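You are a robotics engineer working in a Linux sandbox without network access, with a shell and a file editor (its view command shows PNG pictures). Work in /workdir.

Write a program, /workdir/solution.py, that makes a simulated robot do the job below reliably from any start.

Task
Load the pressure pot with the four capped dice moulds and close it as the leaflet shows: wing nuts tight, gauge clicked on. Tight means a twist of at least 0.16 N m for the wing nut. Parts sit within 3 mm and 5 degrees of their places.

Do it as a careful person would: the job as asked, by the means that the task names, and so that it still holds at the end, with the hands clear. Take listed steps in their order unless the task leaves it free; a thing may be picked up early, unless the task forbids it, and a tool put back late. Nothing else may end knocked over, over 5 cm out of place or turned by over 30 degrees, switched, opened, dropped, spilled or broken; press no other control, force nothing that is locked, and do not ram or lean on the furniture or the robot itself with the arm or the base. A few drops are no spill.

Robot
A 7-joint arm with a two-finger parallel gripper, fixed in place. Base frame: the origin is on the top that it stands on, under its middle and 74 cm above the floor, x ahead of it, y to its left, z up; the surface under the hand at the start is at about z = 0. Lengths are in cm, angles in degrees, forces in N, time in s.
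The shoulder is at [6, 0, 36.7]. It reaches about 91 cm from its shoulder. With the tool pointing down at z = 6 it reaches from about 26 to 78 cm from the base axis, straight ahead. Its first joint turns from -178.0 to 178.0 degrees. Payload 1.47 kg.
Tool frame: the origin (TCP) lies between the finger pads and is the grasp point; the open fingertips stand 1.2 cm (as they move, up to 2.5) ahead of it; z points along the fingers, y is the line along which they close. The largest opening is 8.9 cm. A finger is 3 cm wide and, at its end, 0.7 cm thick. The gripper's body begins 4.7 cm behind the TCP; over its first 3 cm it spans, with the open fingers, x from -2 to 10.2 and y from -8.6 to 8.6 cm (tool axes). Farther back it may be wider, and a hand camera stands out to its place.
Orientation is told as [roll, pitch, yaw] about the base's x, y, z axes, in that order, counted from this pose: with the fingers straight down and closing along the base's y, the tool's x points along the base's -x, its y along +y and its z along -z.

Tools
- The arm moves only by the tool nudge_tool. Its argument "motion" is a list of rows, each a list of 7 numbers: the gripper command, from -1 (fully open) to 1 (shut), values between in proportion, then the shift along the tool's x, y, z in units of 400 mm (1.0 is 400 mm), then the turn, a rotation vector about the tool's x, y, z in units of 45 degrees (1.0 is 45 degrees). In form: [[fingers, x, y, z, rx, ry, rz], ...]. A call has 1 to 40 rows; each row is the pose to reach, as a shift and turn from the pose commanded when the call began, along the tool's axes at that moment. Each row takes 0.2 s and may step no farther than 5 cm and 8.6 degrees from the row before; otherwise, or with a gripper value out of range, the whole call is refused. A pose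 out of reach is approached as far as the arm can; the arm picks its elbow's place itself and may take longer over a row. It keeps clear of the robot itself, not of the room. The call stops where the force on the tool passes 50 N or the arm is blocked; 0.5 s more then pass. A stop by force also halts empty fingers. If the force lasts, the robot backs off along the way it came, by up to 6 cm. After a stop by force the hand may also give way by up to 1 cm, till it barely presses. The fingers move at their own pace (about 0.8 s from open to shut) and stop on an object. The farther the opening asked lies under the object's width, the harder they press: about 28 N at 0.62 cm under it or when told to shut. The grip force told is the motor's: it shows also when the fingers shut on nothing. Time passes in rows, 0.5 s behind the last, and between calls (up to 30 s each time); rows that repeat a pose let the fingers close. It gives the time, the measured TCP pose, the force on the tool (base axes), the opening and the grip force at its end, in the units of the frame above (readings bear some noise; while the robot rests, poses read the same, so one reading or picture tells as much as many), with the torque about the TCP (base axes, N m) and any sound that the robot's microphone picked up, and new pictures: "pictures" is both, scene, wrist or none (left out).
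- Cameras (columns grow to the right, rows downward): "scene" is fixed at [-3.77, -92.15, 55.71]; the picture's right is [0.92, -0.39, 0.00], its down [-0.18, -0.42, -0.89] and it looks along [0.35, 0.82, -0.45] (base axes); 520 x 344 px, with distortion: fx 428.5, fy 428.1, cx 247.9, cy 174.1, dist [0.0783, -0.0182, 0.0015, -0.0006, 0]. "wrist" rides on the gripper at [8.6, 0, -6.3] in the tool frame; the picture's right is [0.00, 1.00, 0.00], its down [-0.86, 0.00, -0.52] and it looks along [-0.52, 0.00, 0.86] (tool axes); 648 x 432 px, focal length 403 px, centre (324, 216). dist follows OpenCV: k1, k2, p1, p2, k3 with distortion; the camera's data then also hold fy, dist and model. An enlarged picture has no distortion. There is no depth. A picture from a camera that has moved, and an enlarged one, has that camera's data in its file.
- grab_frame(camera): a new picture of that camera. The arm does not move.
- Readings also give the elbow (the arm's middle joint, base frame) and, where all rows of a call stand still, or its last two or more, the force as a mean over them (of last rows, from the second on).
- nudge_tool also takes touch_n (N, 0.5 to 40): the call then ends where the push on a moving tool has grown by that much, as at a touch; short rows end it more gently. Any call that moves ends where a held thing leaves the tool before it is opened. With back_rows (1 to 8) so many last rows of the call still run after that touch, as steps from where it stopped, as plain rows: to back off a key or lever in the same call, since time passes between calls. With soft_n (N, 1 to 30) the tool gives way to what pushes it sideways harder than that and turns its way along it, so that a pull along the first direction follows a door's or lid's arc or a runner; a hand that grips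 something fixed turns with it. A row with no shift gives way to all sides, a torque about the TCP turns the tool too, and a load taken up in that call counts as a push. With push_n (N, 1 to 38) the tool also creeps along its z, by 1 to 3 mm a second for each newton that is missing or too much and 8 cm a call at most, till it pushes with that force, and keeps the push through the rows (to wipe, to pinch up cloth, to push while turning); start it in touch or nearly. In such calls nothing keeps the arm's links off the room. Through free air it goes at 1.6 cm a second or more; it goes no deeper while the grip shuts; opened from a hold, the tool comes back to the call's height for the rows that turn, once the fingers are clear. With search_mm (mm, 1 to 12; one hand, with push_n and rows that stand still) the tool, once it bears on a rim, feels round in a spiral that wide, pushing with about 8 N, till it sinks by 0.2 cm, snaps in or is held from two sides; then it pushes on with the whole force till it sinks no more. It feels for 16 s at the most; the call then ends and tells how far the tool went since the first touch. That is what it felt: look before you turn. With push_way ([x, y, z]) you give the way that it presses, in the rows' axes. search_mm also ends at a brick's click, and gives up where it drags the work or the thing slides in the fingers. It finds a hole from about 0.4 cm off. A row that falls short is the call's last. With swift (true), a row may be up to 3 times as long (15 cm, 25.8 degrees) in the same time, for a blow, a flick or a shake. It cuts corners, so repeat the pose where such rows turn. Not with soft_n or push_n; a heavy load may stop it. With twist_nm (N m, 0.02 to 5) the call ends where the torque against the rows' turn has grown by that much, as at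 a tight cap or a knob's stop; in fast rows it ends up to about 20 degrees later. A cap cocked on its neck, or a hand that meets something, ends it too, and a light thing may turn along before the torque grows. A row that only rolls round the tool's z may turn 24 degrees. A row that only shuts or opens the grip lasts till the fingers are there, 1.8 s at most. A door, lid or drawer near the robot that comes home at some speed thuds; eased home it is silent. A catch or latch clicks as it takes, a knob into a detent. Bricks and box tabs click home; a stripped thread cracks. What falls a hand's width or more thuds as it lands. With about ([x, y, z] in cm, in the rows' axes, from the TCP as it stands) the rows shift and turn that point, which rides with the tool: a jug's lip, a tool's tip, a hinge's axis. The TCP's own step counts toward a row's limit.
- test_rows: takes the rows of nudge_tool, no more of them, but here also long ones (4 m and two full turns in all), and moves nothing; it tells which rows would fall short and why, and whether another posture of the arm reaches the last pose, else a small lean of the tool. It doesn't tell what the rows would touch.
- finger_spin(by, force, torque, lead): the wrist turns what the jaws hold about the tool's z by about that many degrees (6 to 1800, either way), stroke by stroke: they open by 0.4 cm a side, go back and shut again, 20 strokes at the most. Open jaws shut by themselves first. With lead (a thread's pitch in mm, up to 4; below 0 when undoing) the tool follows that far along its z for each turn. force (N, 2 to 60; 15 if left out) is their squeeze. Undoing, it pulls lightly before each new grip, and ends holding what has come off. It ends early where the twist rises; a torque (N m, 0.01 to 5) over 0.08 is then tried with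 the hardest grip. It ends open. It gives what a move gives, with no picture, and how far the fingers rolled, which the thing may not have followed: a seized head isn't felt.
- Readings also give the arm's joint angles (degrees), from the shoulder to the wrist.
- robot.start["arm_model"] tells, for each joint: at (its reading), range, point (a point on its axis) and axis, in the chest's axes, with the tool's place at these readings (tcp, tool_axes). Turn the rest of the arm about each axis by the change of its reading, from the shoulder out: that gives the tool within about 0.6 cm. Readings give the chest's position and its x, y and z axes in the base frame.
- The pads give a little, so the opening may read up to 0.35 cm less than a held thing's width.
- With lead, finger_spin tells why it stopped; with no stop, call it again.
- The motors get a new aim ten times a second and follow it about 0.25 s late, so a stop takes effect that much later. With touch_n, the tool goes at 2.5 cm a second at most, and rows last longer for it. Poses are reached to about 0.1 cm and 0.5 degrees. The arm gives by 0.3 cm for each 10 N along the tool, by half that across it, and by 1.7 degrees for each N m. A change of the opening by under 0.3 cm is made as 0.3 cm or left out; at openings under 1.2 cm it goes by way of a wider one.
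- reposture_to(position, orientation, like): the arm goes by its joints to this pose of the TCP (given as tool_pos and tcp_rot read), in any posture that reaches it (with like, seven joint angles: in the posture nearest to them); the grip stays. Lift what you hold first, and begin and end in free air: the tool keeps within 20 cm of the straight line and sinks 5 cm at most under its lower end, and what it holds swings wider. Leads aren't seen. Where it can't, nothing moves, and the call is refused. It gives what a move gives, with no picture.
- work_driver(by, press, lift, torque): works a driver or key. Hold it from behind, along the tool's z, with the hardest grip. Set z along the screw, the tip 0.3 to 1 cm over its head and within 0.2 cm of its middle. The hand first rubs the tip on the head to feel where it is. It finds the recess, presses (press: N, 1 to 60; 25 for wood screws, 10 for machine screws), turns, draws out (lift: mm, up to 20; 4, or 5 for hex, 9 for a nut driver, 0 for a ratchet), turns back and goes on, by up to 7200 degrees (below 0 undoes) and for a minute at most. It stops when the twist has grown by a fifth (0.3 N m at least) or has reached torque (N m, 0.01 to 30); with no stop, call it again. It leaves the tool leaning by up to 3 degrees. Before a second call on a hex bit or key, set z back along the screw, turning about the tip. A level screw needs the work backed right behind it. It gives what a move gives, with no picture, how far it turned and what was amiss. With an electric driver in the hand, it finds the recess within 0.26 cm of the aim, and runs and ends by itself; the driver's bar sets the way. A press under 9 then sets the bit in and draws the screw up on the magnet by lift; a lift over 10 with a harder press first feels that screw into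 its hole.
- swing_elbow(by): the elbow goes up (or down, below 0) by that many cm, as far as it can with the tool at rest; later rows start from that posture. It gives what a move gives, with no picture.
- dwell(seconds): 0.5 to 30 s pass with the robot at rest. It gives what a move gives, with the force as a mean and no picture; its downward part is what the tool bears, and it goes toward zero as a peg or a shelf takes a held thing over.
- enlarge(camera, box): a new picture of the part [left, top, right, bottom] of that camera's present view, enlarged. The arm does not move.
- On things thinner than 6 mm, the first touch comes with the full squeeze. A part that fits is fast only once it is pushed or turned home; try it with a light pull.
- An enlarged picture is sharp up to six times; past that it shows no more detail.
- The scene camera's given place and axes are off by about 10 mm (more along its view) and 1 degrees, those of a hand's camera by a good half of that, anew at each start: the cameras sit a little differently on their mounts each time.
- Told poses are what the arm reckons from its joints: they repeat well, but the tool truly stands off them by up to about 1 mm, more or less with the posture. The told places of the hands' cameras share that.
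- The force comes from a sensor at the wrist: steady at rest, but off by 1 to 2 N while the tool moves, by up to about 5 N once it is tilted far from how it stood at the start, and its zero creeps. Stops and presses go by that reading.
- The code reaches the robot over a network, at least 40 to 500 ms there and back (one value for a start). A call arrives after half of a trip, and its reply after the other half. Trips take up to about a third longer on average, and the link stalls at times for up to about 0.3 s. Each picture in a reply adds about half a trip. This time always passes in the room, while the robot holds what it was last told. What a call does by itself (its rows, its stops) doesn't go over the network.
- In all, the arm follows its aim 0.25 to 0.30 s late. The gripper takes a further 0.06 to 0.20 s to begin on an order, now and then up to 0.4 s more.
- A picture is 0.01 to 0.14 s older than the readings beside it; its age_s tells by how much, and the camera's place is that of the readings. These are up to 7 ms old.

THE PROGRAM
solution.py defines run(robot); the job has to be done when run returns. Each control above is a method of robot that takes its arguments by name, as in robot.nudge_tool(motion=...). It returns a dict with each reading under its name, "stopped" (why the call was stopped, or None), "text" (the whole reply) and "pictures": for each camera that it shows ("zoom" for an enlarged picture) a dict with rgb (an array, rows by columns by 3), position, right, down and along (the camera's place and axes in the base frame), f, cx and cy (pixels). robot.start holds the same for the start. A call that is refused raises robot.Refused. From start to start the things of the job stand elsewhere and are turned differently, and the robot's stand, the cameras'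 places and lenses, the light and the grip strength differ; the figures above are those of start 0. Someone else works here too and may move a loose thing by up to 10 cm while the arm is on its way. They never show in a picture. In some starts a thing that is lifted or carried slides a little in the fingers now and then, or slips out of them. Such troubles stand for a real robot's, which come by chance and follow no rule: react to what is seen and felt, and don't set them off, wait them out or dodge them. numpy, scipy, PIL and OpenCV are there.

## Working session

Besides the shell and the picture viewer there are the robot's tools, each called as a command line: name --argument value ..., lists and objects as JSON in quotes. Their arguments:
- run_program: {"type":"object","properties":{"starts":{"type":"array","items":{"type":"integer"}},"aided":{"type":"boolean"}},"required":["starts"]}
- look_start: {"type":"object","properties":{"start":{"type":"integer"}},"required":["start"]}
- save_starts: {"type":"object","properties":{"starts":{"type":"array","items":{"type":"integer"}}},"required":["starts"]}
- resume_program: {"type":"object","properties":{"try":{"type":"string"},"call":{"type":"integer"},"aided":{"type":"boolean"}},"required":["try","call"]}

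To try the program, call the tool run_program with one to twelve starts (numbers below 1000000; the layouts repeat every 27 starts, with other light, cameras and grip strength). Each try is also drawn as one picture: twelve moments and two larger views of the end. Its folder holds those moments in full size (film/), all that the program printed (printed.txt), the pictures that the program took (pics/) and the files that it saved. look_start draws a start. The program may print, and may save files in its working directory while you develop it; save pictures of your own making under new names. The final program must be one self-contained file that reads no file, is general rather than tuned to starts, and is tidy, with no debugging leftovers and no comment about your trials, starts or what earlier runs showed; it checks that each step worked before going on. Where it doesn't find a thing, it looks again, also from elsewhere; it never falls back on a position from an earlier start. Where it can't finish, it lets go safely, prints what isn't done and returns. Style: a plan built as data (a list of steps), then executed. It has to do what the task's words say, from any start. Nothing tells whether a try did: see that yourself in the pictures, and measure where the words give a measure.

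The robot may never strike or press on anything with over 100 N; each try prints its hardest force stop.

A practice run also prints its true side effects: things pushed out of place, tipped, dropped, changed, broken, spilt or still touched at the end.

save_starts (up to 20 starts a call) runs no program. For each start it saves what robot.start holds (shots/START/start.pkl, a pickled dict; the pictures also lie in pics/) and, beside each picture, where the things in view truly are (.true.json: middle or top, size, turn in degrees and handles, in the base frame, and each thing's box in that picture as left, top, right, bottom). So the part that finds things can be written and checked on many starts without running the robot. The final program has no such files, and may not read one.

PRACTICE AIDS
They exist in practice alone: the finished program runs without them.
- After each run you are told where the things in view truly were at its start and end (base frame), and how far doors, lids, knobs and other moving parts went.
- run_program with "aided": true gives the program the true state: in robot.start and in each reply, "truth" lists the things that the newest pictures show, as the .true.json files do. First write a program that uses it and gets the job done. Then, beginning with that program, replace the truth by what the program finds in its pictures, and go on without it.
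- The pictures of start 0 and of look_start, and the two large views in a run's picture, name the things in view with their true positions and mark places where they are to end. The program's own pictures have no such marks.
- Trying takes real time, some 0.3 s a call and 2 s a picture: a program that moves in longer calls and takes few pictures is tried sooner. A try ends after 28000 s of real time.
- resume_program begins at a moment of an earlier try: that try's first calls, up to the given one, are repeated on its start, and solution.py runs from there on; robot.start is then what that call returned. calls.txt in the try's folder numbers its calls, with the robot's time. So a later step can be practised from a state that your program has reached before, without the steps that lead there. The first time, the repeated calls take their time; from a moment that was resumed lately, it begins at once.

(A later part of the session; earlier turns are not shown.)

```bash
cd /workdir && wc -l src/*.py && cat build.sh && cat x4.py && cat x3.py
```

```text
   57 src/DEBUG.py
  105 src/a_head.py
  308 src/b_shapes.py
   66 src/c_kin.py
  192 src/d_fit.py
  272 src/e_arm.py
  193 src/f_grasp.py
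  145 src/g_find.py
  255 src/h_bench.py
  235 src/i_hand.py
  174 src/j_job.py
 2002 total
#!/bin/bash
# lib.py = all sources + debug; solution.py = lib + experiment file, or (no argument) the final program without DEV lines
cd /workdir; cat src/[a-z]_*.py src/DEBUG.py > lib.py
if [ -n "$1" ]; then cat lib.py "$1" > solution.py; else cat src/[a-z]_*.py | grep -v '# DEV$' > solution.py; fi

def run(robot):
    job = Job(Spy(robot)); bench, hand, arm = job.bench, job.hand, job.arm
    bench.survey()
    T = {}
    hard = []
    for t in _ALL.values():
        sh = _NAMES.get(t['name'])
        if sh in (NUT, CAP, MOULD, GAUGE) and t['tilt'] > 5:
            c = [x for x in bench.loose if x.shape is sh and np.linalg.norm(x.middle[:2] - t['centre'][:2]) < 2.5]
            log('HARD', t['name'], t['centre'], t['tilt'], len(c))
            hard += c[:1]
    for thing in hard:
        log('=====', thing.shape.name); hand.shunned = []
        if thing not in bench.loose: log('GONE'); continue
        bench.loose.remove(thing); bench.loose.insert(0, thing)
        for k in range(6):
            try:
                arm.withdraw()
                if arm.held: hand.set_down()
                thing, views = bench.find(thing.shape)
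                if tilt_of(thing.pose) < 3: log('UP after', k); break
                t0 = time.process_time()
                choice = hand.planner(thing).grasp(hand.spots(thing), GRIPS[thing.shape], 180, hand.shunned)
                if not choice: log('NO GRASP'); dump(job, f'nograsp{k}'); break
                log("REGRASP", choice[0].hold.grip.width, 'pick', 180 - tilt_of(choice[0].poses(thing)[-1]), 'put', 180 - tilt_of(choice[1].pose @ choice[0].hold.pose), 'res', tilt_of(choice[1].pose), 'cpu', time.process_time() - t0)
                hand.take(thing, choice[0], views, choice[1]); hand.set_down(choice[1])
            except Trouble as e:
                log('TROUBLE', e)
                if isinstance(e, Slip): bench.note_fall(e.load)
    log('END')

_run, _do = run, Job.do
def _logged(job, step):
    log('=====', step.name)
    ok = _do(job, step)
    dump(job, step.name.replace(' ', ''))
    return ok
Job.do = _logged
def run(robot):
    _run(Spy(robot))
    import resource; log('END cpu', time.process_time(), 'MB', resource.getrusage(resource.RUSAGE_SELF).ru_maxrss // 1024)
```

```bash
cd /workdir && cat src/a_head.py src/b_shapes.py src/c_kin.py
```

```text
"""Loads the pressure pot with its four capped dice moulds and closes it as the leaflet shows.

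Lengths are in cm and angles in degrees; a pose is a 4 x 4 matrix in the base frame.
Things are found by fitting the edges of their shapes to pictures from the wrist camera.
"""
import copy
import heapq
import itertools
from collections import deque
from dataclasses import dataclass, field, replace
from functools import cached_property, lru_cache

import cv2
import numpy as np
from numpy.lib.stride_tricks import sliding_window_view
from scipy.spatial import ConvexHull
from scipy.spatial.transform import Rotation

X, Y, Z = np.eye(3)


class Trouble(Exception):
    """A step did not work out."""


class Slip(Trouble):
    """The held thing has left the fingers; it was last where the load says."""

    def __init__(self, load):
        super().__init__("it has slipped out of the fingers")
        self.load = load


# ---------------------------------------------------------------- poses

def shift(x=0.0, y=0.0, z=0.0):
    pose = np.eye(4)
    pose[:3, 3] = x, y, z
    return pose


def turn(axis, angle):
    pose = np.eye(4)
    pose[:3, :3] = cv2.Rodrigues(np.radians(angle) * np.asarray(axis, float))[0]
    return pose


def placed(pose, position):
    pose = pose.copy()
    pose[:3, 3] = position
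    return pose


def inverse(pose):
    back = np.eye(4)
    back[:3, :3] = pose[:3, :3].T
    back[:3, 3] = -pose[:3, :3].T @ pose[:3, 3]
    return back


def apply(pose, points):
    return np.asarray(points, float) @ pose[:3, :3].T + pose[:3, 3]


def unit(vector):
    return vector / np.maximum(np.linalg.norm(vector, axis=-1, keepdims=True), 1e-9)


def wrap(angle, period=360.0):
    return (angle + period / 2) % period - period / 2


def bearing(vector):
    return float(np.degrees(np.arctan2(vector[1], vector[0])))


def angle_between(a, b):
    return float(np.degrees(np.arccos(np.clip(unit(a) @ unit(b), -1, 1))))


def tilt_of(pose):
    return angle_between(pose[:3, 2], Z)


def turn_vector(pose):
    return Rotation.from_matrix(pose[:3, :3]).as_rotvec(degrees=True)


def righting(axis, toward=Z):
    """The shortest turn that brings one direction to another."""
    about = np.cross(axis, toward)
    return turn(unit(about) if np.linalg.norm(about) > 1e-6 else X, angle_between(axis, toward))


def upright(pose):
    return placed(righting(pose[:3, 2]) @ pose, pose[:3, 3])


def apart(a, b):
    """The level distance between two poses."""
    return float(np.linalg.norm(a[:2, 3] - b[:2, 3]))


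DOWN = turn(Y, 180)


# ---------------------------------------------------------------- shapes

SKIN = 0.03


@dataclass
class Tube:
    """An upright cylinder, hollow if it has a bore."""
    radius: float
    low: float
    high: float
    bore: float = 0.0
    at: tuple = (0.0, 0.0)

    def gap(self, points):
        r = np.sqrt((points[..., 0] - self.at[0]) ** 2 + (points[..., 1] - self.at[1]) ** 2)
        side = np.maximum(r - self.radius, self.bore - r) if self.bore else r - self.radius
        end = np.maximum(points[..., 2] - self.high, self.low - points[..., 2])
        return np.where((side > 0) & (end > 0), np.sqrt(side * side + end * end), np.maximum(side, end))

    def hides(self, points, rays):
        start, way = points[:, :2] - self.at, rays[:, :2]
        a, b = np.maximum((way * way).sum(1), 1e-9), (start * way).sum(1)

        def span(radius):
            root = np.sqrt(np.maximum(b * b - a * ((start * start).sum(1) - radius ** 2), 0))
            return (-b - root) / a, (-b + root) / a

        rise = np.where(np.abs(rays[:, 2]) < 1e-9, 1e-9, rays[:, 2])
        ends = (self.low + SKIN - points[:, 2]) / rise, (self.high - SKIN - points[:, 2]) / rise
        enter, leave = span(self.radius - SKIN)
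        enter = np.maximum(np.maximum(enter, np.minimum(*ends)), 0)
        leave = np.minimum(np.minimum(leave, np.maximum(*ends)), 1)
        hit = enter < leave
        if self.bore:
            first, last = span(self.bore + SKIN)
            hit &= (enter < first) | (leave > last)
        return hit

    def skin(self):
        angles = np.linspace(0, 2 * np.pi, max(16, int(5 * self.radius)), endpoint=False)
        return np.array([(self.at[0] + self.radius * np.cos(a), self.at[1] + self.radius * np.sin(a), z)
                         for a in angles for z in (self.low, self.high)])


class Hull:
    """The convex body round some corners."""

    def __init__(self, corners):
        self.corners = np.array(corners, float)
        self.planes = np.unique(ConvexHull(self.corners).equations.round(6), axis=0)

    def gap(self, points):
        return (self.planes[:, :3] @ points.reshape(-1, 3).T + self.planes[:, 3:]).max(0).reshape(points.shape[:-1])

    def hides(self, points, rays):
        height = points @ self.planes[:, :3].T + self.planes[:, 3] + SKIN
        rate = rays @ self.planes[:, :3].T
        at = -height / np.where(np.abs(rate) < 1e-9, 1e-9, rate)
        return np.where(rate < 0, at, 0).max(1).clip(0) < np.where(rate >= 0, at, 1).min(1).clip(None, 1)

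    def skin(self):
        return self.corners


def box(xs, ys, zs):
    return Hull(list(itertools.product(xs, ys, zs)))


ANY, DARK, BRIGHT, RED, PURPLE, BLUE, YELLOW = np.array(
    [(0, 0, 0), (-1, -1, -1), (1, 1, 1), (1, -1, 0), (1, -2, 1), (-1, -1, 1), (1, 1, -2)], float)


def stroke(a, b, tint=ANY, pitch=0.14):
    """A straight edge, as rows of a point, the direction there and the tint that shows on its left."""
    a, b = np.array(a, float), np.array(b, float)
    count = max(2, int(np.linalg.norm(b - a) / pitch))
    return np.c_[a + np.outer((np.arange(count) + 0.5) / count, b - a), np.tile([*unit(b - a), *tint], (count, 1))]


def outline(corners, tint=ANY, pitch=0.14, closed=True):
    return np.vstack([stroke(a, b, tint, pitch) for a, b in zip(corners, corners[1:] + corners[:1] * closed)])


def circle(radius, z, tint=ANY, at=(0, 0)):
    a = np.linspace(0, 2 * np.pi, int(np.clip(42 * radius ** 0.6, 24, 130)), endpoint=False)
    return np.c_[at[0] + radius * np.cos(a), at[1] + radius * np.sin(a), np.full(len(a), z),
                 -np.sin(a), np.cos(a), np.tile([0, *tint], (len(a), 1))]


@dataclass
class Wall:
    """The side of a cylinder, whose two edges lie where the eye's rays graze it."""
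    radius: float
    low: float
    high: float
    tint: tuple = (0, 0, 0)
    at: tuple = (0.0, 0.0)

    def edges(self, eye):
        to_eye = eye[:2] - self.at
        if np.linalg.norm(to_eye) < 1.5 * self.radius:
            return []
        swing, strokes = np.arccos(self.radius / np.linalg.norm(to_eye)), []
        for side in (-1, 1):
            a = np.arctan2(to_eye[1], to_eye[0]) + side * swing
            x, y = self.at[0] + self.radius * np.cos(a), self.at[1] + self.radius * np.sin(a)
            strokes.append(stroke(*[(x, y, self.low), (x, y, self.high)][::side], self.tint))
        return strokes


@dataclass(eq=False)
class Shape:
    """A kind of thing, with its origin in the middle of its foot: its bodies and the edges that show.

    It looks the same again after a turn by its period about its axis. When at rest, one of its rests points down.
    """
    name: str
    solids: list
    rims: list = field(default_factory=list)
    walls: list = field(default_factory=list)
    period: float = 0.0
    rests: tuple = (-Z, Z)

    def __post_init__(self):
        self.skin = np.vstack([solid.skin() for solid in self.solids])
        self.height = self.skin[:, 2].max()
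        self.middle = np.array([0, 0, self.height / 2])
        self.radius = np.linalg.norm(self.skin - self.middle, axis=1).max()

    def edges(self, eye):
        """The points of the edges that an eye at this place sees, their directions and their tints."""
        edges = np.vstack(self.rims + [edge for wall in self.walls for edge in wall.edges(eye)])
        rays = eye - edges[:, :3]
        seen = ~self.hides(edges[:, :3], rays) & (np.abs((unit(rays) * edges[:, 3:6]).sum(1)) < 0.93)
        return np.split(edges[seen], 3, axis=1)

    def hides(self, points, rays):
        return np.any([solid.hides(points, rays) for solid in self.solids], axis=0)

    def gap(self, points):
        return np.min([solid.gap(points) for solid in self.solids], axis=0)


@dataclass(eq=False)
class Thing:
    """A shape in a pose; the doubt is how much farther out its surface may truly be."""
    shape: Shape
    pose: np.ndarray
    doubt: float = 0.0
    score: float = 0.0
    _bounds = (None,)

    @property
    def middle(self):
        return apply(self.pose, self.shape.middle)

    @property
    def skin(self):
        return apply(self.pose, self.shape.skin)

    @property
    def underside(self):
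        """The direction of the resting side that is nearest to facing down."""
        return min((self.pose[:3, :3] @ rest for rest in self.shape.rests), key=lambda rest: rest[2])

    @property
    def bounds(self):
        """The lowest and the highest corner of a box round it."""
        if self._bounds[0] is not self.pose:
            self._bounds = self.pose, self.skin.min(0) - self.doubt, self.skin.max(0) + self.doubt
        return self._bounds[1:]

    def gap(self, points):
        return self.shape.gap((points - self.pose[:3, 3]) @ self.pose[:3, :3]) - self.doubt

    def hides(self, points, eye):
        back = inverse(self.pose)
        points = apply(back, points)
        return self.shape.hides(points, apply(back, eye) - points)


def diagonals(radius):
    return [(radius * np.cos(a), radius * np.sin(a)) for a in np.radians([45, 135, 225, 315])]


STUDS = diagonals(9.0)
RINGS = diagonals(4.4)
POT_FLOOR, POT_FLANGE, POT_GASKET, STUD_TOP, POT_BORE = 0.9, 7.7, 7.82, 9.9, 7.4
CARRIER_FLOOR, RING_TOP = 0.4, 1.2
CAP_PLUG = 0.6
COVER_TOP, BLOCK_TOP, BLOCK_HALF = 0.6, 3.6, 1.35
COVER_LEVEL = POT_GASKET + COVER_TOP
HUB_RADIUS, HUB_TOP = 0.84, 1.1
WING = [(0.8, 0.33), (1.82, 0.87), (2.02, 1.97), (1.88, 2.2), (1.27, 2.2), (0.78, 1.12)]
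LABEL = [(-3.5, -6.65, COVER_TOP), (3.5, -6.65, COVER_TOP), (3.5, -4.55, COVER_TOP), (-3.5, -4.55, COVER_TOP)]
RESIN = [(x, y, 2.38) for x, y in ((0.87, 0), (0, 0.87), (-0.87, 0), (0, -0.87))]

POT = Shape(
    "pot",
    [Tube(7.65, 0, POT_GASKET - 0.1, POT_BORE), Tube(7.65, 0, POT_FLOOR), Tube(10.3, 7.0, POT_FLANGE, POT_BORE)]
    + [Tube(0.4, POT_FLANGE, STUD_TOP, at=at) for at in STUDS],
    [circle(10.27, POT_FLANGE), circle(8.1, POT_FLANGE, DARK), circle(7.6, POT_FLANGE, BRIGHT)]
    + [circle(0.3, STUD_TOP, at=at) for at in STUDS],
    [Wall(0.43, POT_FLANGE + 0.3, STUD_TOP - 0.2, at=at) for at in STUDS], period=90)
CARRIER = Shape(
    "carrier",
    [Tube(7.15, 0, CARRIER_FLOOR), Tube(0.5, 0, 4.8), Tube(0.9, 4.8, 6.4)]
    + [Tube(2.36, 0, RING_TOP, 2.15, at) for at in RINGS],
    [circle(7.15, CARRIER_FLOOR), circle(0.73, 6.4), circle(0.9, 4.8, DARK)]
    + [circle(radius, RING_TOP, at=at) for at in RINGS for radius in (2.15, 2.36)],
    [Wall(0.9, 4.8, 6.3, DARK), Wall(0.5, 0.6, 4.7)], period=90)
MOULD = Shape(
    "mould", [Tube(2.0, 0, 2.35), Tube(2.0, 0, 3.0, 1.45)],
    [circle(2.02, 2.97), circle(1.55, 3.0), circle(1.45, 2.9), circle(2.02, 0.15, RED), outline(RESIN, BLUE, 0.1)],
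    [Wall(2.02, 0.2, 2.9, RED)], period=90)
CAP = Shape(
    "cap", [Tube(2.0, CAP_PLUG, 1.65), Tube(1.86, 1, 1.8), Tube(1.38, 0, 1)],
    [circle(1.86, 1.8), circle(2.02, 1.66), circle(2.02, CAP_PLUG), circle(1.38, 0.05)],
    [Wall(2.02, CAP_PLUG, 1.65, PURPLE)])
COVER = Shape(
    "cover",
    [Tube(10.3, 0, COVER_TOP), box((-BLOCK_HALF, BLOCK_HALF), (-BLOCK_HALF, BLOCK_HALF), (0, BLOCK_TOP)),
     box((-3.6, 3.6), (-0.5, 0.5), (1.15, 2.15)), Tube(0.45, 0, 4.9)],
    [circle(10.3, COVER_TOP), circle(0.45, 4.8), outline(LABEL, YELLOW, 0.3),
     outline([(x, y, BLOCK_TOP) for x, y in diagonals(BLOCK_HALF * 2 ** 0.5)], pitch=0.2)]
    + [circle(0.42, COVER_TOP, at=at) for at in STUDS],
    [Wall(0.45, BLOCK_TOP + 0.1, 4.8)], period=360)
NUT = Shape(
    "wing nut",
    [Tube(HUB_RADIUS, 0, HUB_TOP, 0.42)]
    + [Hull([(side * x, y, z) for x, z in WING for y in (-0.19, 0.19)]) for side in (-1, 1)],
    [circle(HUB_RADIUS, 0.03), circle(HUB_RADIUS, HUB_TOP - 0.03), circle(0.52, 0.0), circle(0.52, HUB_TOP)]
    + [outline([(side * x, y, z) for x, z in WING], closed=False) for side in (-1, 1) for y in (-0.19, 0.19)],
    [Wall(HUB_RADIUS, 0.05, HUB_TOP - 0.05)], period=180,
    rests=(-Z, Z, *((x, side * y, z) for side in (-1, 1) for x, y, z in ((-0.31, 0.95, 0), (0.31, 0.95, 0), (0, 0.857, 0.515)))))
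GAUGE = Shape(
    "gauge", [Tube(2.2, 1.9, 3.8), Tube(1.2, 0, 2.0)],
    [circle(1.99, 3.8, BRIGHT), circle(2.2, 3.65), circle(2.2, 1.9), circle(1.2, 0.05)],
    [Wall(2.2, 1.9, 3.65, DARK), Wall(1.2, 0.1, 1.3)], period=360)
NEEDLE = 225

STAND = Thing(Shape("robot's stand", [box((-13.5, 12.6), (-16.3, 20.5), (6.8, 10)), Tube(11.5, 0, 7),
                                      Tube(6.4, 10, 11.2, at=(6, 0)), Tube(5.2, 10, 26, at=(6, 0)),
                                      Tube(4.3, 10, 120, at=(-11, 13))]), np.eye(4))
TABLE = Thing(Shape("table", [box((-150, 150), (-150, 150), (-50, 0))]), np.eye(4))

FULL_OPEN = 8.88


def tip_reach(opening):
    """How far the fingertips stand ahead of the TCP: they swing on links as they close."""
    return float(np.sqrt(5.5 ** 2 - (opening / 2 - 0.89) ** 2) - 2.95)


@lru_cache(maxsize=None)
def hand_shape(opening):
    """The gripper in the tool frame, with points all over its surface as its skin."""
    half, tip = opening / 2, tip_reach(opening)
    knuckle = np.interp(opening, (0, 1.8, 4.4, 8.9), (5.3, 5.9, 7.0, 8.6))
    level = np.interp(opening, (0, 1.8, 4.4, 8.9), (-3.2, -3.4, -4.0, -6.2))
    blocks = []
    for side in (-1, 1):
        for width, section in (
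                (1.5, [(half, tip - 3.85), (half, tip), (half + 0.7, tip - 3.85), (half + 0.7, tip)]),
                (1.0, [(half + 0.7, tip - 4), (half + 0.7, tip - 0.9), (half + 1.35, tip - 4), (half + 1.35, tip - 0.9)]),
                (1.45, [(min(half, 2.0), -4.6), (half + 0.4, tip - 3.6), (3.2, -4.6), (half + 1.7, tip - 3.9)]),
                (1.05, [(half + 1, tip - 4.6), (half + 1.3, tip - 3.4), (half + 2.6, tip - 6.3), (half + 3.6, tip - 5.3)]),
                (0.65, [(4.6, level - 3), (half + 3.3, tip - 5.1), (5.4, level - 3), (knuckle, level)])):
            blocks.append(([(x, side * y, z) for x in (-width, width) for y, z in section], 0.45))
    blocks.append(([(x * w, y, z) for x in (-1, 1) for y in (-4.9, 4.9) for w, z in ((3.7, -15), (2.4, -4.5))], 1.0))
    blocks.append((list(itertools.product((-5.6, -3.0), (-1.7, 1.7), (-11.6, -7.9))), 1.0))
    blocks.append(([(x, y, z) for y in (-1.3, 1.3) for x, z in ((7.5, -7.3), (9.6, -6.0), (8.8, -9.4), (10.9, -8.1))], 0.9))
    blocks.append(([(x, y, z) for y in (-0.8, 0.8) for x, z in ((3, -11.7), (8.1, -8.2), (3, -13.1), (8.8, -9.3))], 0.9))
    skin = []
    for corners, pitch in blocks:
        cube = np.reshape(corners, (2, 2, 2, 3))
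        counts = [2 + int(np.linalg.norm(np.diff(cube, axis=axis), axis=-1).max() / pitch) for axis in range(3)]
        weights = [np.linspace((1, 0), (0, 1), count) for count in counts]
        lattice = np.einsum("ia,jb,kc,abcd->ijkd", *weights, cube)
        inner = np.zeros(counts, bool)
        inner[1:-1, 1:-1, 1:-1] = True
        skin.append(lattice[~inner])
    shape = Shape("hand", [Hull(corners) for corners, _ in blocks[:11]])
    shape.skin = np.vstack(skin)
    return shape


def hand_at(pose, opening):
    return Thing(hand_shape(round(float(np.clip(opening, 0, FULL_OPEN)), 1)), pose)


def gaps(points, things, slack=0.0, within=3.0):
    """For each of the things that lie near these points, their least distance less their slack."""
    columns, slack, found = points.T.copy(), np.broadcast_to(slack, len(points)), [within]
    for thing in things:
        low, high = thing.bounds
        near = np.flatnonzero(columns[2] < high[2] + within)
        for axis in (0, 1) * bool(len(near)):
            near = near[np.abs(columns[axis, near] - (low[axis] + high[axis]) / 2) < (high[axis] - low[axis]) / 2 + within]
        if len(near):
            found.append((thing.gap(points[near]) - slack[near]).min())
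    return np.array(found)


def clearance(points, things):
    return float(gaps(points, things).min())

# ---------------------------------------------------------------- the arm's kinematics

SHOULDER = np.array([6.0, 0.0, 36.7])
UPPER_ARM = np.array([5.25, 0.0, 29.3])
FOREARM = np.array([7.75, 0.0, -34.25])
WRIST = np.array([7.6, 0.0, -24.68])
LIMITS = np.array([(-175, 175), (-116, 118), (-175, 175), (-3, 181), (-175, 175), (-95, 178), (-175, 175)], float)
FLANGE = np.diag([1.0, -1.0, -1.0])


def turns(axis, angles):
    return Rotation.from_rotvec(np.outer(angles, axis), degrees=True).as_matrix()


def forward(joints):
    """The tool's poses for rows of joint angles, and balls (middles, radii) that cover the arm's links."""
    q = np.atleast_2d(joints).T
    upper = turns(Z, q[0]) @ turns(Y, q[1]) @ turns(Z, q[2])
    fore = upper @ turns(Y, q[3] - 180)
    hand = fore @ turns(Z, -q[4]) @ turns(Y, q[5])
    elbow = SHOULDER + upper @ UPPER_ARM
    wrist = elbow + fore @ FOREARM
    poses = np.tile(np.eye(4), (q.shape[1], 1, 1))
    poses[:, :3, :3] = hand @ turns(Z, -q[6]) @ FLANGE
    poses[:, :3, 3] = wrist + hand @ WRIST
    balls = [elbow] + [wrist + fore[:, :, 2] * up for up in (24, 16, 8, 0)]
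    balls += [wrist + hand @ np.array([7.6, 0, z]) for z in (0, -7.5)]
    return poses, np.stack(balls, 1), np.array([7.0, 5.5, 6.0, 6.5, 6.0, 5.0, 4.5])


def postures(pose, step=3.0):
    """All the joint angles that give this pose of the tool, in steps of the last joint."""
    last = np.arange(-174, 174.1, step)
    hand = pose[:3, :3] @ FLANGE @ turns(Z, last)
    line = pose[:3, 3] - hand @ WRIST - SHOULDER
    upper_length, fore_length = np.linalg.norm(UPPER_ARM), np.linalg.norm(FOREARM)
    cosine = ((line * line).sum(1) - upper_length ** 2 - fore_length ** 2) / (2 * upper_length * fore_length)
    near = np.abs(cosine) < 1
    if not near.any():
        return np.zeros((0, 7))
    last, hand, line = last[near], hand[near], unit(line[near])
    bend = np.degrees(np.arccos(cosine[near])) - bearing(FOREARM[::-2]) + bearing(UPPER_ARM[::-2])
    fold = turns(Y, bend)
    own = unit(UPPER_ARM + fold @ FOREARM)
    side, across = unit(np.cross(Z, line)), np.broadcast_to(Y, own.shape)
    flat = np.stack([line, side, np.cross(line, side)], -1) @ np.stack([own, across, np.cross(own, across)], 1)
    fore, hinge = (flat @ fold)[:, :, 2], hand[:, :, 1]
    c = (fore * line).sum(1) * (line * hinge).sum(1)
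    a, b = (fore * hinge).sum(1) - c, (np.cross(line, fore) * hinge).sum(1)
    ratio = -c / np.maximum(np.hypot(a, b), 1e-9)
    found = []
    for branch in (1, -1):
        swivel = np.arctan2(b, a) + branch * np.arccos(ratio.clip(-1, 1))
        upper = Rotation.from_rotvec(line * swivel[:, None]).as_matrix() @ flat
        rest = (upper @ fold).transpose(0, 2, 1) @ hand
        fifth = np.degrees(np.arctan2(rest[:, 0, 1], rest[:, 1, 1]))
        sixth = np.degrees(np.arctan2(-rest[:, 2, 0], rest[:, 2, 2]))
        for sign in (1, -1):
            first = np.degrees(np.arctan2(sign * upper[:, 1, 2], sign * upper[:, 0, 2]))
            second = sign * np.degrees(np.arccos(upper[:, 2, 2].clip(-1, 1)))
            third = np.degrees(np.arctan2(sign * upper[:, 2, 1], -sign * upper[:, 2, 0]))
            found.append(np.stack([first, second, third, bend + 180, fifth, sixth, last], 1)[np.abs(ratio) < 1])
    found = np.vstack(found)
    return found[((found > LIMITS[:, 0] + 1) & (found < LIMITS[:, 1] - 1)).all(1)]
```

```bash
cd /workdir && cat src/e_arm.py src/f_grasp.py
```

```text
# ---------------------------------------------------------------- moving the arm

CAMERA = np.array([8.61, 0.0, -6.3])
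HAND_BULK = np.array([(9.3, 0, -7.8, 1), (0, 0, -10, 1), (0, 2.5, -6, 1), (0, -2.5, -6, 1)])
LOOSE_TOP = 5.5
COLUMN = Thing(Shape("arm's column", [Tube(6.0, 10, 44, at=(6, 0))]), np.eye(4))


def strain(joints):
    """A cost for postures near the joints' ends, with the elbow low or far back, or with the wrist or shoulder in line."""
    room = np.minimum(joints - LIMITS[:, 0], LIMITS[:, 1] - joints) * (1, 1, 1, 3, 1, 1, 0.7)
    cost = (12 / (room + 2)).sum(1) + np.maximum(55 - forward(joints)[1][:, 0, 2], 0) / 25
    for bend, twist in ((5, 4), (1, 2)):
        cost += 0.6 * np.exp(-(joints[:, bend] / 12) ** 2) * np.sin(np.radians(joints[:, twist])) ** 4
    return cost + (np.abs(joints[:, 2]) > 115) + np.maximum(-25 - joints[:, 1], 0) / 25


def link_clearance(joints, things):
    """For each row of joint angles, the least distance from the arm's links to the things and to its shoulder."""
    poses, balls, radii = forward(joints)
    hand = np.concatenate([balls[:, 5:], (HAND_BULK @ poses.transpose(0, 2, 1))[..., :3]], 1)
    housing = SHOULDER + 6 * turns(Z, joints[:, 0])[:, None, :, 1]
    own = [(COLUMN.gap(balls[:, 4:]) - radii[4:]).min(1) + 1, np.linalg.norm(hand - housing, axis=2).min(1) - 13]
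    return np.min([(thing.gap(balls) - radii).min(1) for thing in things] + own, axis=0)


def chains(poses, things):
    """Ways to pass through poses that lie close together without changing posture: costs and joint angles."""
    costs = ways = None
    for pose in poses:
        joints = postures(pose)
        if len(joints):
            joints = joints[link_clearance(joints, things) > 0.3]
        if not len(joints):
            return np.zeros(0), np.zeros((0, len(poses), 7))
        if ways is None:
            costs, ways = strain(joints), joints[:, None]
        else:
            jump = np.abs(joints[:, None] - ways[:, -1]).max(2)
            through = costs + (jump / 30) ** 2
            best = through.argmin(1)
            costs = strain(joints) + through.min(1)
            ways = np.concatenate([ways[best], joints[:, None]], 1)
    order = costs.argsort()
    order = order[np.abs(np.diff(ways[order], axis=1)).max(axis=(1, 2), initial=0) < 50]
    return costs[order] / len(poses), ways[order]


class Arm:
    """The robot's controls, in terms of poses."""

    def __init__(self, robot):
        self.robot = robot
        self.mount = np.eye(4)
        self.held = self.width = None
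        self.asked = FULL_OPEN
        self.random = np.random.default_rng(0)
        self.rest()
        self.free = self.pose[:3, 3]
        self.offsets = deque(maxlen=20)
        self.frame = self.view()
        self.camera = inverse(self.pose) @ self.frame.told

    def _read(self, reply):
        self.reply = reply
        attitude = Rotation.from_euler("xyz", reply["tcp_rot"], degrees=True).as_matrix()
        self.pose = shift(*reply["tool_pos"])
        self.pose[:3, :3] = attitude @ DOWN[:3, :3]
        self.joints = np.array(reply["joint angles"], float)
        self.opening = reply["gripper_width"]
        self.force = np.array(reply.get("mean force") or reply["contact_force"], float)
        if self.held and (self.opening < self.width - 0.3 or "left the tool" in (reply["stopped"] or "")):
            load, self.held = self.load, None
            raise Slip(load)
        return reply

    @property
    def load(self):
        """The held thing in the base frame."""
        return Thing(self.held.shape, self.pose @ self.held.pose)

    def rest(self, seconds=0.5):
        return self._read(self.robot.dwell(seconds=seconds))

    def rows(self, goal, step=4.0, swing=8.0):
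        change = inverse(self.pose) @ goal
        offset, angles = change[:3, 3], turn_vector(change)
        count = int(np.clip(np.ceil(max(np.linalg.norm(offset) / step, np.linalg.norm(angles) / swing)), 1, 36))
        return [self.row(offset * k / count, angles * k / count) for k in range(1, count + 1)]

    def row(self, offset=(0, 0, 0), angles=(0, 0, 0)):
        fingers = np.clip(1 - 2 * self.asked / FULL_OPEN, -1, 1)
        return [float(value) for value in (fingers, *np.divide(offset, 40), *np.divide(angles, 45))]

    def run(self, rows, **options):
        return self._read(self.robot.nudge_tool(motion=rows, pictures="none", **options))

    def move(self, goal, step=4.0, **options):
        rows = self.rows(goal, step)
        return self.run(rows, **options)

    def settle(self, goal, tries=3):
        """Moves to a pose close by and takes up what the arm falls short."""
        for _ in range(tries):
            change = inverse(self.pose) @ goal
            if np.linalg.norm(change[:3, 3]) < 0.065 and np.linalg.norm(turn_vector(change)) < 0.3:
                break
            self.move(goal, 1.5)

    def lean(self, depth=0.0):
        """Goes down a little and gives the force at rest there."""
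        self.run([self.row(-depth * self.pose[2, :3])] * 4)
        return self.force

    def withdraw(self):
        """Goes straight back to where the tool last was in free air."""
        if np.linalg.norm(self.free - self.pose[:3, 3]) > 0.5:
            self.move(placed(self.pose, self.free), 2.0, touch_n=15)

    def roll(self, angle, step, sink=0.0, **options):
        """Turns the tool about its own axis; gives the angle that it went."""
        before, shares = self.pose, np.linspace(0, 1, int(np.ceil(angle / step)) + 1)[1:]
        self.run([self.row(share * sink * Z, share * angle * Z) for share in shares], **options)
        return wrap(bearing((inverse(before) @ self.pose)[:3, 0]) - 90) + 90

    def twist(self):
        """The torque that resists a turn about the tool's axis."""
        return -float(self.pose[:3, 2] @ self.reply["torque"])

    def can_move(self, *goals):
        return not self.robot.test_rows(motion=[self.rows(goal, 400, 720)[0] for goal in goals]).get("would fall short")

    def fingers(self, opening):
        self.asked = float(np.clip(opening, 0, FULL_OPEN))
        return self.run([self.row()] * 3)

    def _view(self, picture):
        """A view whose place agrees with the readings of the tool, which differ a little from the camera's."""
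        view = View(picture, hand_at(self.pose, self.opening), self.mount)
        self.offsets.append(view.told[:3, 3] - apply(self.pose, CAMERA))
        view.told[:3, 3] -= np.mean(self.offsets, axis=0)
        return view

    def view(self):
        return self._view(self.robot.grab_frame(camera="wrist")["pictures"]["wrist"])

    def close_up(self, points, margin=0.8):
        """A view enlarged round some points."""
        view = self.frame
        view.told = self.pose @ self.camera
        pixels = view.project(points)
        low, high = pixels.min(0), pixels.max(0)
        size = (high - low + 2 * margin * view.scale(np.mean(points, 0))) / view.size
        size = np.clip(size.max(), 1 / 5, 1) * view.size
        if size[0] > 0.85 * view.size[0]:
            return self.view()
        corner = ((low + high - size) / 2).clip(0, view.size - size)
        reply = self.robot.enlarge(camera="wrist", box=[int(value) for value in (*corner, *corner + size)])
        return self._view(reply["pictures"]["zoom"])

    def body(self):
        """Points on the hand and on what it holds, in the tool frame."""
        points = hand_at(self.pose, max(self.opening, self.asked)).shape.skin[::3]
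        return np.vstack([points, apply(self.held.pose, self.held.shape.skin)]) if self.held else points

    def _way_cost(self, stations, things, margin):
        """The cost of a way through joint space; endless if it comes too near anything."""
        legs = [np.linspace(a, b, 2 + int(np.abs(b - a).max() / 4)) for a, b in zip(stations, stations[1:])]
        joints = np.vstack(legs)
        poses, body = forward(joints)[0], self.body()
        ends = [stations[0], stations[-1]]
        if link_clearance(joints, things).min() < min(1.0, link_clearance(np.array(ends), things).min()) - 0.3:
            return np.inf

        def room(pose):
            points = apply(pose, body)
            return clearance(points, things + [COLUMN]), points[:, 2].min() - LOOSE_TOP

        at_ends = np.array([room(pose) for pose in poses[[0, -1]]])
        for index in self.random.permutation(len(poses)):
            travel = np.linalg.norm(poses[[0, -1], :3, 3] - poses[index, :3, 3], axis=1)
            if (room(poses[index]) < (at_ends + 0.2 * travel[:, None] - 0.3).min(0).clip(None, margin)).any():
                return np.inf
        cost = sum(np.abs(b - a).max() for a, b in zip(stations, stations[1:])) / 100
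        cost += np.linalg.norm(np.diff(poses[:, :3, 3], axis=0), axis=1).sum() / 100
        if self.held:
            cost += max(tilt_of(pose @ self.held.pose) for pose in poses) / 20 + poses[:, 2, 3].max() / 15
        return cost

    def plan_way(self, goal, things, margin=2.5):
        """Stations in joint space that lead to the goal clear of the things, or None."""
        ends = forward([self.joints, goal])[0]
        best, way = self._way_cost([self.joints, goal], things, margin), [goal]
        if best < np.inf and (not self.held or np.abs(goal - self.joints).max() < 30):
            return way
        options = []
        for height in (17, 22, 28, 36):
            stations = []
            for share in np.linspace(0, 1, 5):
                joints = self.joints + share * (goal - self.joints)
                pose = forward(joints)[0][0]
                if self.held:
                    lean = righting((pose @ self.held.pose)[:3, 2])
                    pose = placed(lean @ pose, pose[:3, 3])
                pose[2, 3] = max(height, ends[0, 2, 3] + share * (ends[1, 2, 3] - ends[0, 2, 3]))
                near = postures(pose)
                if len(near):
                    stations.append(near[np.argmin(np.linalg.norm(near - joints, axis=1) + 10 * strain(near))])
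            options += [stations[1:-1], stations] + ([[stations[0], stations[-1]]] if stations else [])
        for attempt in range(160):
            if attempt >= len(options) + 20 and best < np.inf:
                break
            if attempt < len(options):
                stations = options[attempt]
            else:
                shares = np.sort(self.random.uniform(0.1, 0.9, 1 + attempt % 2))
                stations = self.joints + np.outer(shares, goal - self.joints)
                stations += self.random.normal(0, 12 + attempt / 6, stations.shape) + (0, -8, 0, -8, 0, 0, 0)
                stations = list(stations.clip(LIMITS[:, 0] + 4, LIMITS[:, 1] - 4))
            cost = self._way_cost([self.joints, *stations, goal], things, margin) + 0.05 * len(stations)
            if cost < best:
                best, way = cost, [*stations, goal]
        return way if best < np.inf else None

    def _stride(self, start, end):
        """Goes straight through joint space, in halves if that is too far for one call; says whether it got there."""
        span = np.abs(end - start).max()
        if span < (35 if self.held else 70):
            pose = forward(end)[0][0]
            angles = Rotation.from_matrix(pose[:3, :3] @ DOWN[:3, :3].T).as_euler("xyz", degrees=True)
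            try:
                reply = self.robot.reposture_to(position=pose[:3, 3].tolist(), orientation=angles.tolist(), like=end.tolist())
                return not self._read(reply)["stopped"]
            except self.robot.Refused:
                log("   from", self.joints.round(), self.pose[:3, 3], "to", end.round(), pose[:3, 3])  # DEV
                if span < 8:
                    return False
        return self._stride(start, (start + end) / 2) and self._stride((start + end) / 2, end)

    def travel(self, goal, things):
        """Goes to these joint angles through free air; says whether it got there."""
        way = self.plan_way(goal, things)
        try:
            arrived = way is not None and all(self._stride(*leg) for leg in zip([self.joints, *way], way))
        finally:
            self.free = self.pose[:3, 3]
        log("  travel", arrived, way and len(way), self.joints.round().astype(int).tolist(), self.pose[:3, 3].round().astype(int).tolist()) if self.held or not arrived else 0  # DEV
        self.rest()
        return arrived

    def go(self, poses, things, then=None):
        """Travels to the first pose, in a posture from which it can go on straight through the others."""
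        costs, ways = chains(poses, things)
        costs = costs + np.abs(ways[:, 0] - self.joints).max(1, initial=0) / 150
        if then is not None and len(then):
            costs = costs + np.abs(ways[:, :1] - then).max(2).min(1) / 100
        for _ in range(4):
            if not np.isfinite(costs).any():
                break
            joints = ways[costs.argmin(), 0]
            if self.travel(joints, things) and (len(poses) == 1 or self.can_move(*poses[1:])):
                return True
            costs[np.abs(ways[:, 0] - joints).max(1) < 20] = np.inf
        return False

    def aim(self, point, distance, heading, lean):
        """The tool's pose in which the camera looks at a point, along a heading and leaning from straight down."""
        camera = self.camera @ self.mount
        attitude = turn(Z, heading) @ turn(Y, angle_between(camera[:3, 2], Z) - lean) @ DOWN
        return placed(attitude, point - attitude[:3, :3] @ (camera[:3, 3] + distance * camera[:3, 2]))



# ---------------------------------------------------------------- choosing grasps

@dataclass(frozen=True)
class Grip:
    """A way to take a thing: across a width, on an upright band (on its axis or aside), from some of its sides.

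    With a skew, the two pads meet it so far to either side of the band.
    """
    width: float
    low: float
    high: float
    sides: tuple = tuple(range(0, 360, 15))
    aside: float = 0.0
    skew: float = 0.0


HUB = Grip(2 * HUB_RADIUS, 0.05, HUB_TOP - 0.05, (0, 180))
GRIPS = {
    CARRIER: [Grip(1.8, 4.85, 6.3)],
    MOULD: [Grip(4.0, 0.1, 2.95)],
    CAP: [Grip(4.0, CAP_PLUG, 1.65)],
    COVER: [Grip(2 * BLOCK_HALF, 0.8, BLOCK_TOP - 0.05, (0, 180))],
    NUT: [HUB, Grip(4.0, 1.3, 2.15, (90, 270)), Grip(3.95, 1.5, 2.15, (72, 108, 252, 288), skew=0.55),
          *(Grip(0.38, 1.0, 2.1, (0, 180), aside) for aside in (-1.5, 1.5))],
    GAUGE: [Grip(4.4, 1.95, 3.65)],
}
RELEASE, WING_ROOM = 0.9, 3.4


@dataclass(eq=False)
class Hold:
    """The tool's pose on a thing that is turned so that the jaws close along its y axis."""
    grip: Grip
    pose: np.ndarray
    cost: float = 0.0


@dataclass(eq=False)
class Place:
    """A pose for a held thing, turned as in a Hold by its side (None if any side will do).

    The hand comes down to it from the height of its rise, and must be able to turn it by its twist.
    """
    pose: np.ndarray
    rise: float
    side: float = None
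    twist: float = 0.0
    cost: float = 0.0

    def suits(self, side, period):
        return self.side is None or abs(wrap(side - self.side, period)) < 8

    def poses(self, hold):
        """The tool's poses above the place, at it, and turned on by its twist."""
        turned = [self.pose @ turn(Z, -angle) @ hold.pose for angle in np.arange(0, self.twist + 1, 29.8)]
        return [shift(z=self.rise) @ turned[0], shift(z=self.rise / 2) @ turned[0], *turned]


@lru_cache
def holds(shape, grip):
    """All the poses in which the pads cover enough of the grip's band; those that cover more cost less."""
    length, tip = grip.high - grip.low, tip_reach(grip.width)
    band = np.outer(np.linspace(grip.low, grip.high, 40), Z) + grip.aside * X
    bands = [band - grip.skew * X, band + grip.skew * X]
    wider = apply(turn(Z, -grip.sides[0]), shape.skin)
    wider = wider[np.abs(wider[:, 1]) > grip.width / 2 + 0.05] if grip.aside else wider[:0]
    heights = np.arange(max(grip.low + 0.05, grip.high - 2.1), grip.high, max(0.15, length / 12))
    found = []
    for lean in sorted({*range(-180, 180, 10), -15, -5, 5, 15}):
        spots = [(0, 0)] + [(0, 1.0), (-1.1, 0.2), (1.1, 0.2)] * (abs(lean) > 20)
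        spots = [(aside, depth) for aside in (-0.8, 0, 0.8) for depth in (0.62, 0.7)] if grip.skew else spots
        for height, (aside, depth) in itertools.product(heights[::1 + (abs(lean) > 20 and length > 1)], spots):
            pose = shift(grip.aside, 0, height) @ turn(Y, lean) @ DOWN @ shift(aside, 0, depth - tip)
            x, _, z = apply(inverse(pose), bands).T
            covered = length * np.mean((np.abs(x) < 1.4) & (z < tip) & (z > tip - 3.5), 0).min()
            x, _, beyond = apply(inverse(pose), wider).T
            if covered > 0.55 and (z > tip - 3).all() and ((np.abs(x) > 1.7) | (beyond > tip + 0.2)).all():
                cost = 2.5 * (1 / min(covered, 2) - 1 / min(length, 2)) + abs(wrap(lean, 180)) / 60 + 0.2 * abs(aside)
                found.append(Hold(grip, pose, cost))
    return found


def crowding(pose, opening, things):
    """A cost for the hand's nearness to things; endless if it would touch one."""
    shape = hand_at(pose, opening).shape
    near = gaps(apply(pose, shape.skin), things, 0.035 * (tip_reach(opening) - shape.skin[:, 2]), 1.3)
    return np.inf if near.min() < 0.08 else float(np.maximum(0.2 / near - 0.25, 0).sum())


def reach_cost(poses, things):
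    return max(chains(poses, things)[0].min(initial=np.inf) - 1.3, 0) / 2


def cheapest(options):
    """A choice of about the least total cost. Each gives its costs one by one, so that poor ones are dropped early."""
    heap = [(0.0, index, *option) for index, option in enumerate(options)]
    while heap:
        total, index, choice, costs = heapq.heappop(heap)
        cost = next(costs, None)
        if cost is None:
            return choice
        if cost < np.inf:
            heapq.heappush(heap, (total + cost - 0.15, index, choice, costs))
    return None


@dataclass(eq=False)
class Grasp:
    """A hold from a side of a thing, with the jaws' opening on the way in and the way back out."""
    hold: Hold
    side: float
    opening: float = 0.0
    way: np.ndarray = None

    def poses(self, thing):
        """The tool's poses above the thing and on it."""
        at = thing.pose @ turn(Z, self.side) @ self.hold.pose
        return [shift(*self.way) @ at, shift(*self.way / 2) @ at, at]


class GraspPlanner:
    """Weighs the ways to take one thing and to put it somewhere, among the others."""

    def __init__(self, thing, others, rise):
        self.thing, self.others, self.rise = thing, others, rise
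        self.solid = others + [COLUMN]
        for name in ("_shut_cost", "_way_in", "_pick_reach", "_put_room", "_put_reach"):
            setattr(self, name, lru_cache(None)(getattr(self, name)))

    def _tool(self, hold, side):
        return self.thing.pose @ turn(Z, side) @ hold.pose

    def _shut_cost(self, hold, side):
        at = self._tool(hold, side)
        return crowding(at, hold.grip.width, self.solid) + angle_between(-at[:3, 2], Z) / 90 + 2 * abs(at[2, 1])

    def _way_in(self, hold, side):
        at, options = self._tool(hold, side), []
        for way, spare in itertools.product((Z, unit(0.15 * Z - at[:3, 2])), (2.0, 0.9)):
            grasp = Grasp(hold, side, hold.grip.width + spare, way * self.rise)
            cost = max(crowding(pose, grasp.opening, self.solid + [self.thing]) for pose in grasp.poses(self.thing))
            if clearance(self.thing.skin + grasp.way, self.others) > 0.3:
                options.append((cost / 2, grasp))
            if cost < 0.1 + self._shut_cost(hold, side):
                break
        return min(options, key=lambda option: option[0], default=(np.inf, None))

    def _pick_reach(self, hold, side):
        return reach_cost(self._way_in(hold, side)[1].poses(self.thing)[::2], self.others)

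    def _put_room(self, hold, place):
        poses = place.poses(hold)[2:]
        cost = 0.0
        for pose, spare in itertools.product(poses, (WING_ROOM if place.twist else RELEASE, 0)):
            cost = max(cost, crowding(pose, hold.grip.width + spare, self.solid))
            if cost == np.inf:
                return cost
        eye = apply(shift(z=1.5) @ poses[0], CAMERA)
        seat = apply(place.pose, self.thing.shape.skin * (1, 1, 0) + (0, 0, 1))
        return cost + 2 * np.any([other.hides(seat, eye) for other in self.others if other.shape is POT], 0).mean()

    def _put_reach(self, hold, place):
        return reach_cost(place.poses(hold), self.others)

    def _costs(self, hold, side, place):
        yield hold.cost + place.cost
        yield self._shut_cost(hold, side)
        yield self._put_room(hold, place)
        yield self._way_in(hold, side)[0]
        yield self._put_reach(hold, place)
        yield self._pick_reach(hold, side)

    def grasp(self, places, grips, lean=180, shunned=()):
        """The best grasp from which the thing can go to one of the places, and that place; or None."""
        options = []
        for hold in (hold for grip in grips for hold in holds(self.thing.shape, grip) if angle_between(-hold.pose[:3, 2], Z) < lean):
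            reachable = [place for place in places if (place.pose @ hold.pose)[2, 2] < -0.3]
            for side in hold.grip.sides:
                at = self._tool(hold, side)
                if at[2, 2] < -0.3 and all(np.abs(at - pose)[:3, :3].max() > 0.25 or apart(at, pose) > 1 for pose in shunned):
                    options += [((hold, side, place), self._costs(hold, side, place))
                                for place in reachable if place.suits(side, self.thing.shape.period or 15)]
        choice = cheapest(options)
        return choice and (self._way_in(*choice[:2])[1], choice[2])

    def place(self, hold, places):
        """The best of the places for a thing that is already held, or None."""
        def costs(place):
            yield place.cost + self._put_room(hold, place)
            yield self._put_reach(hold, place)
        return cheapest([(place, costs(place)) for place in places])
```

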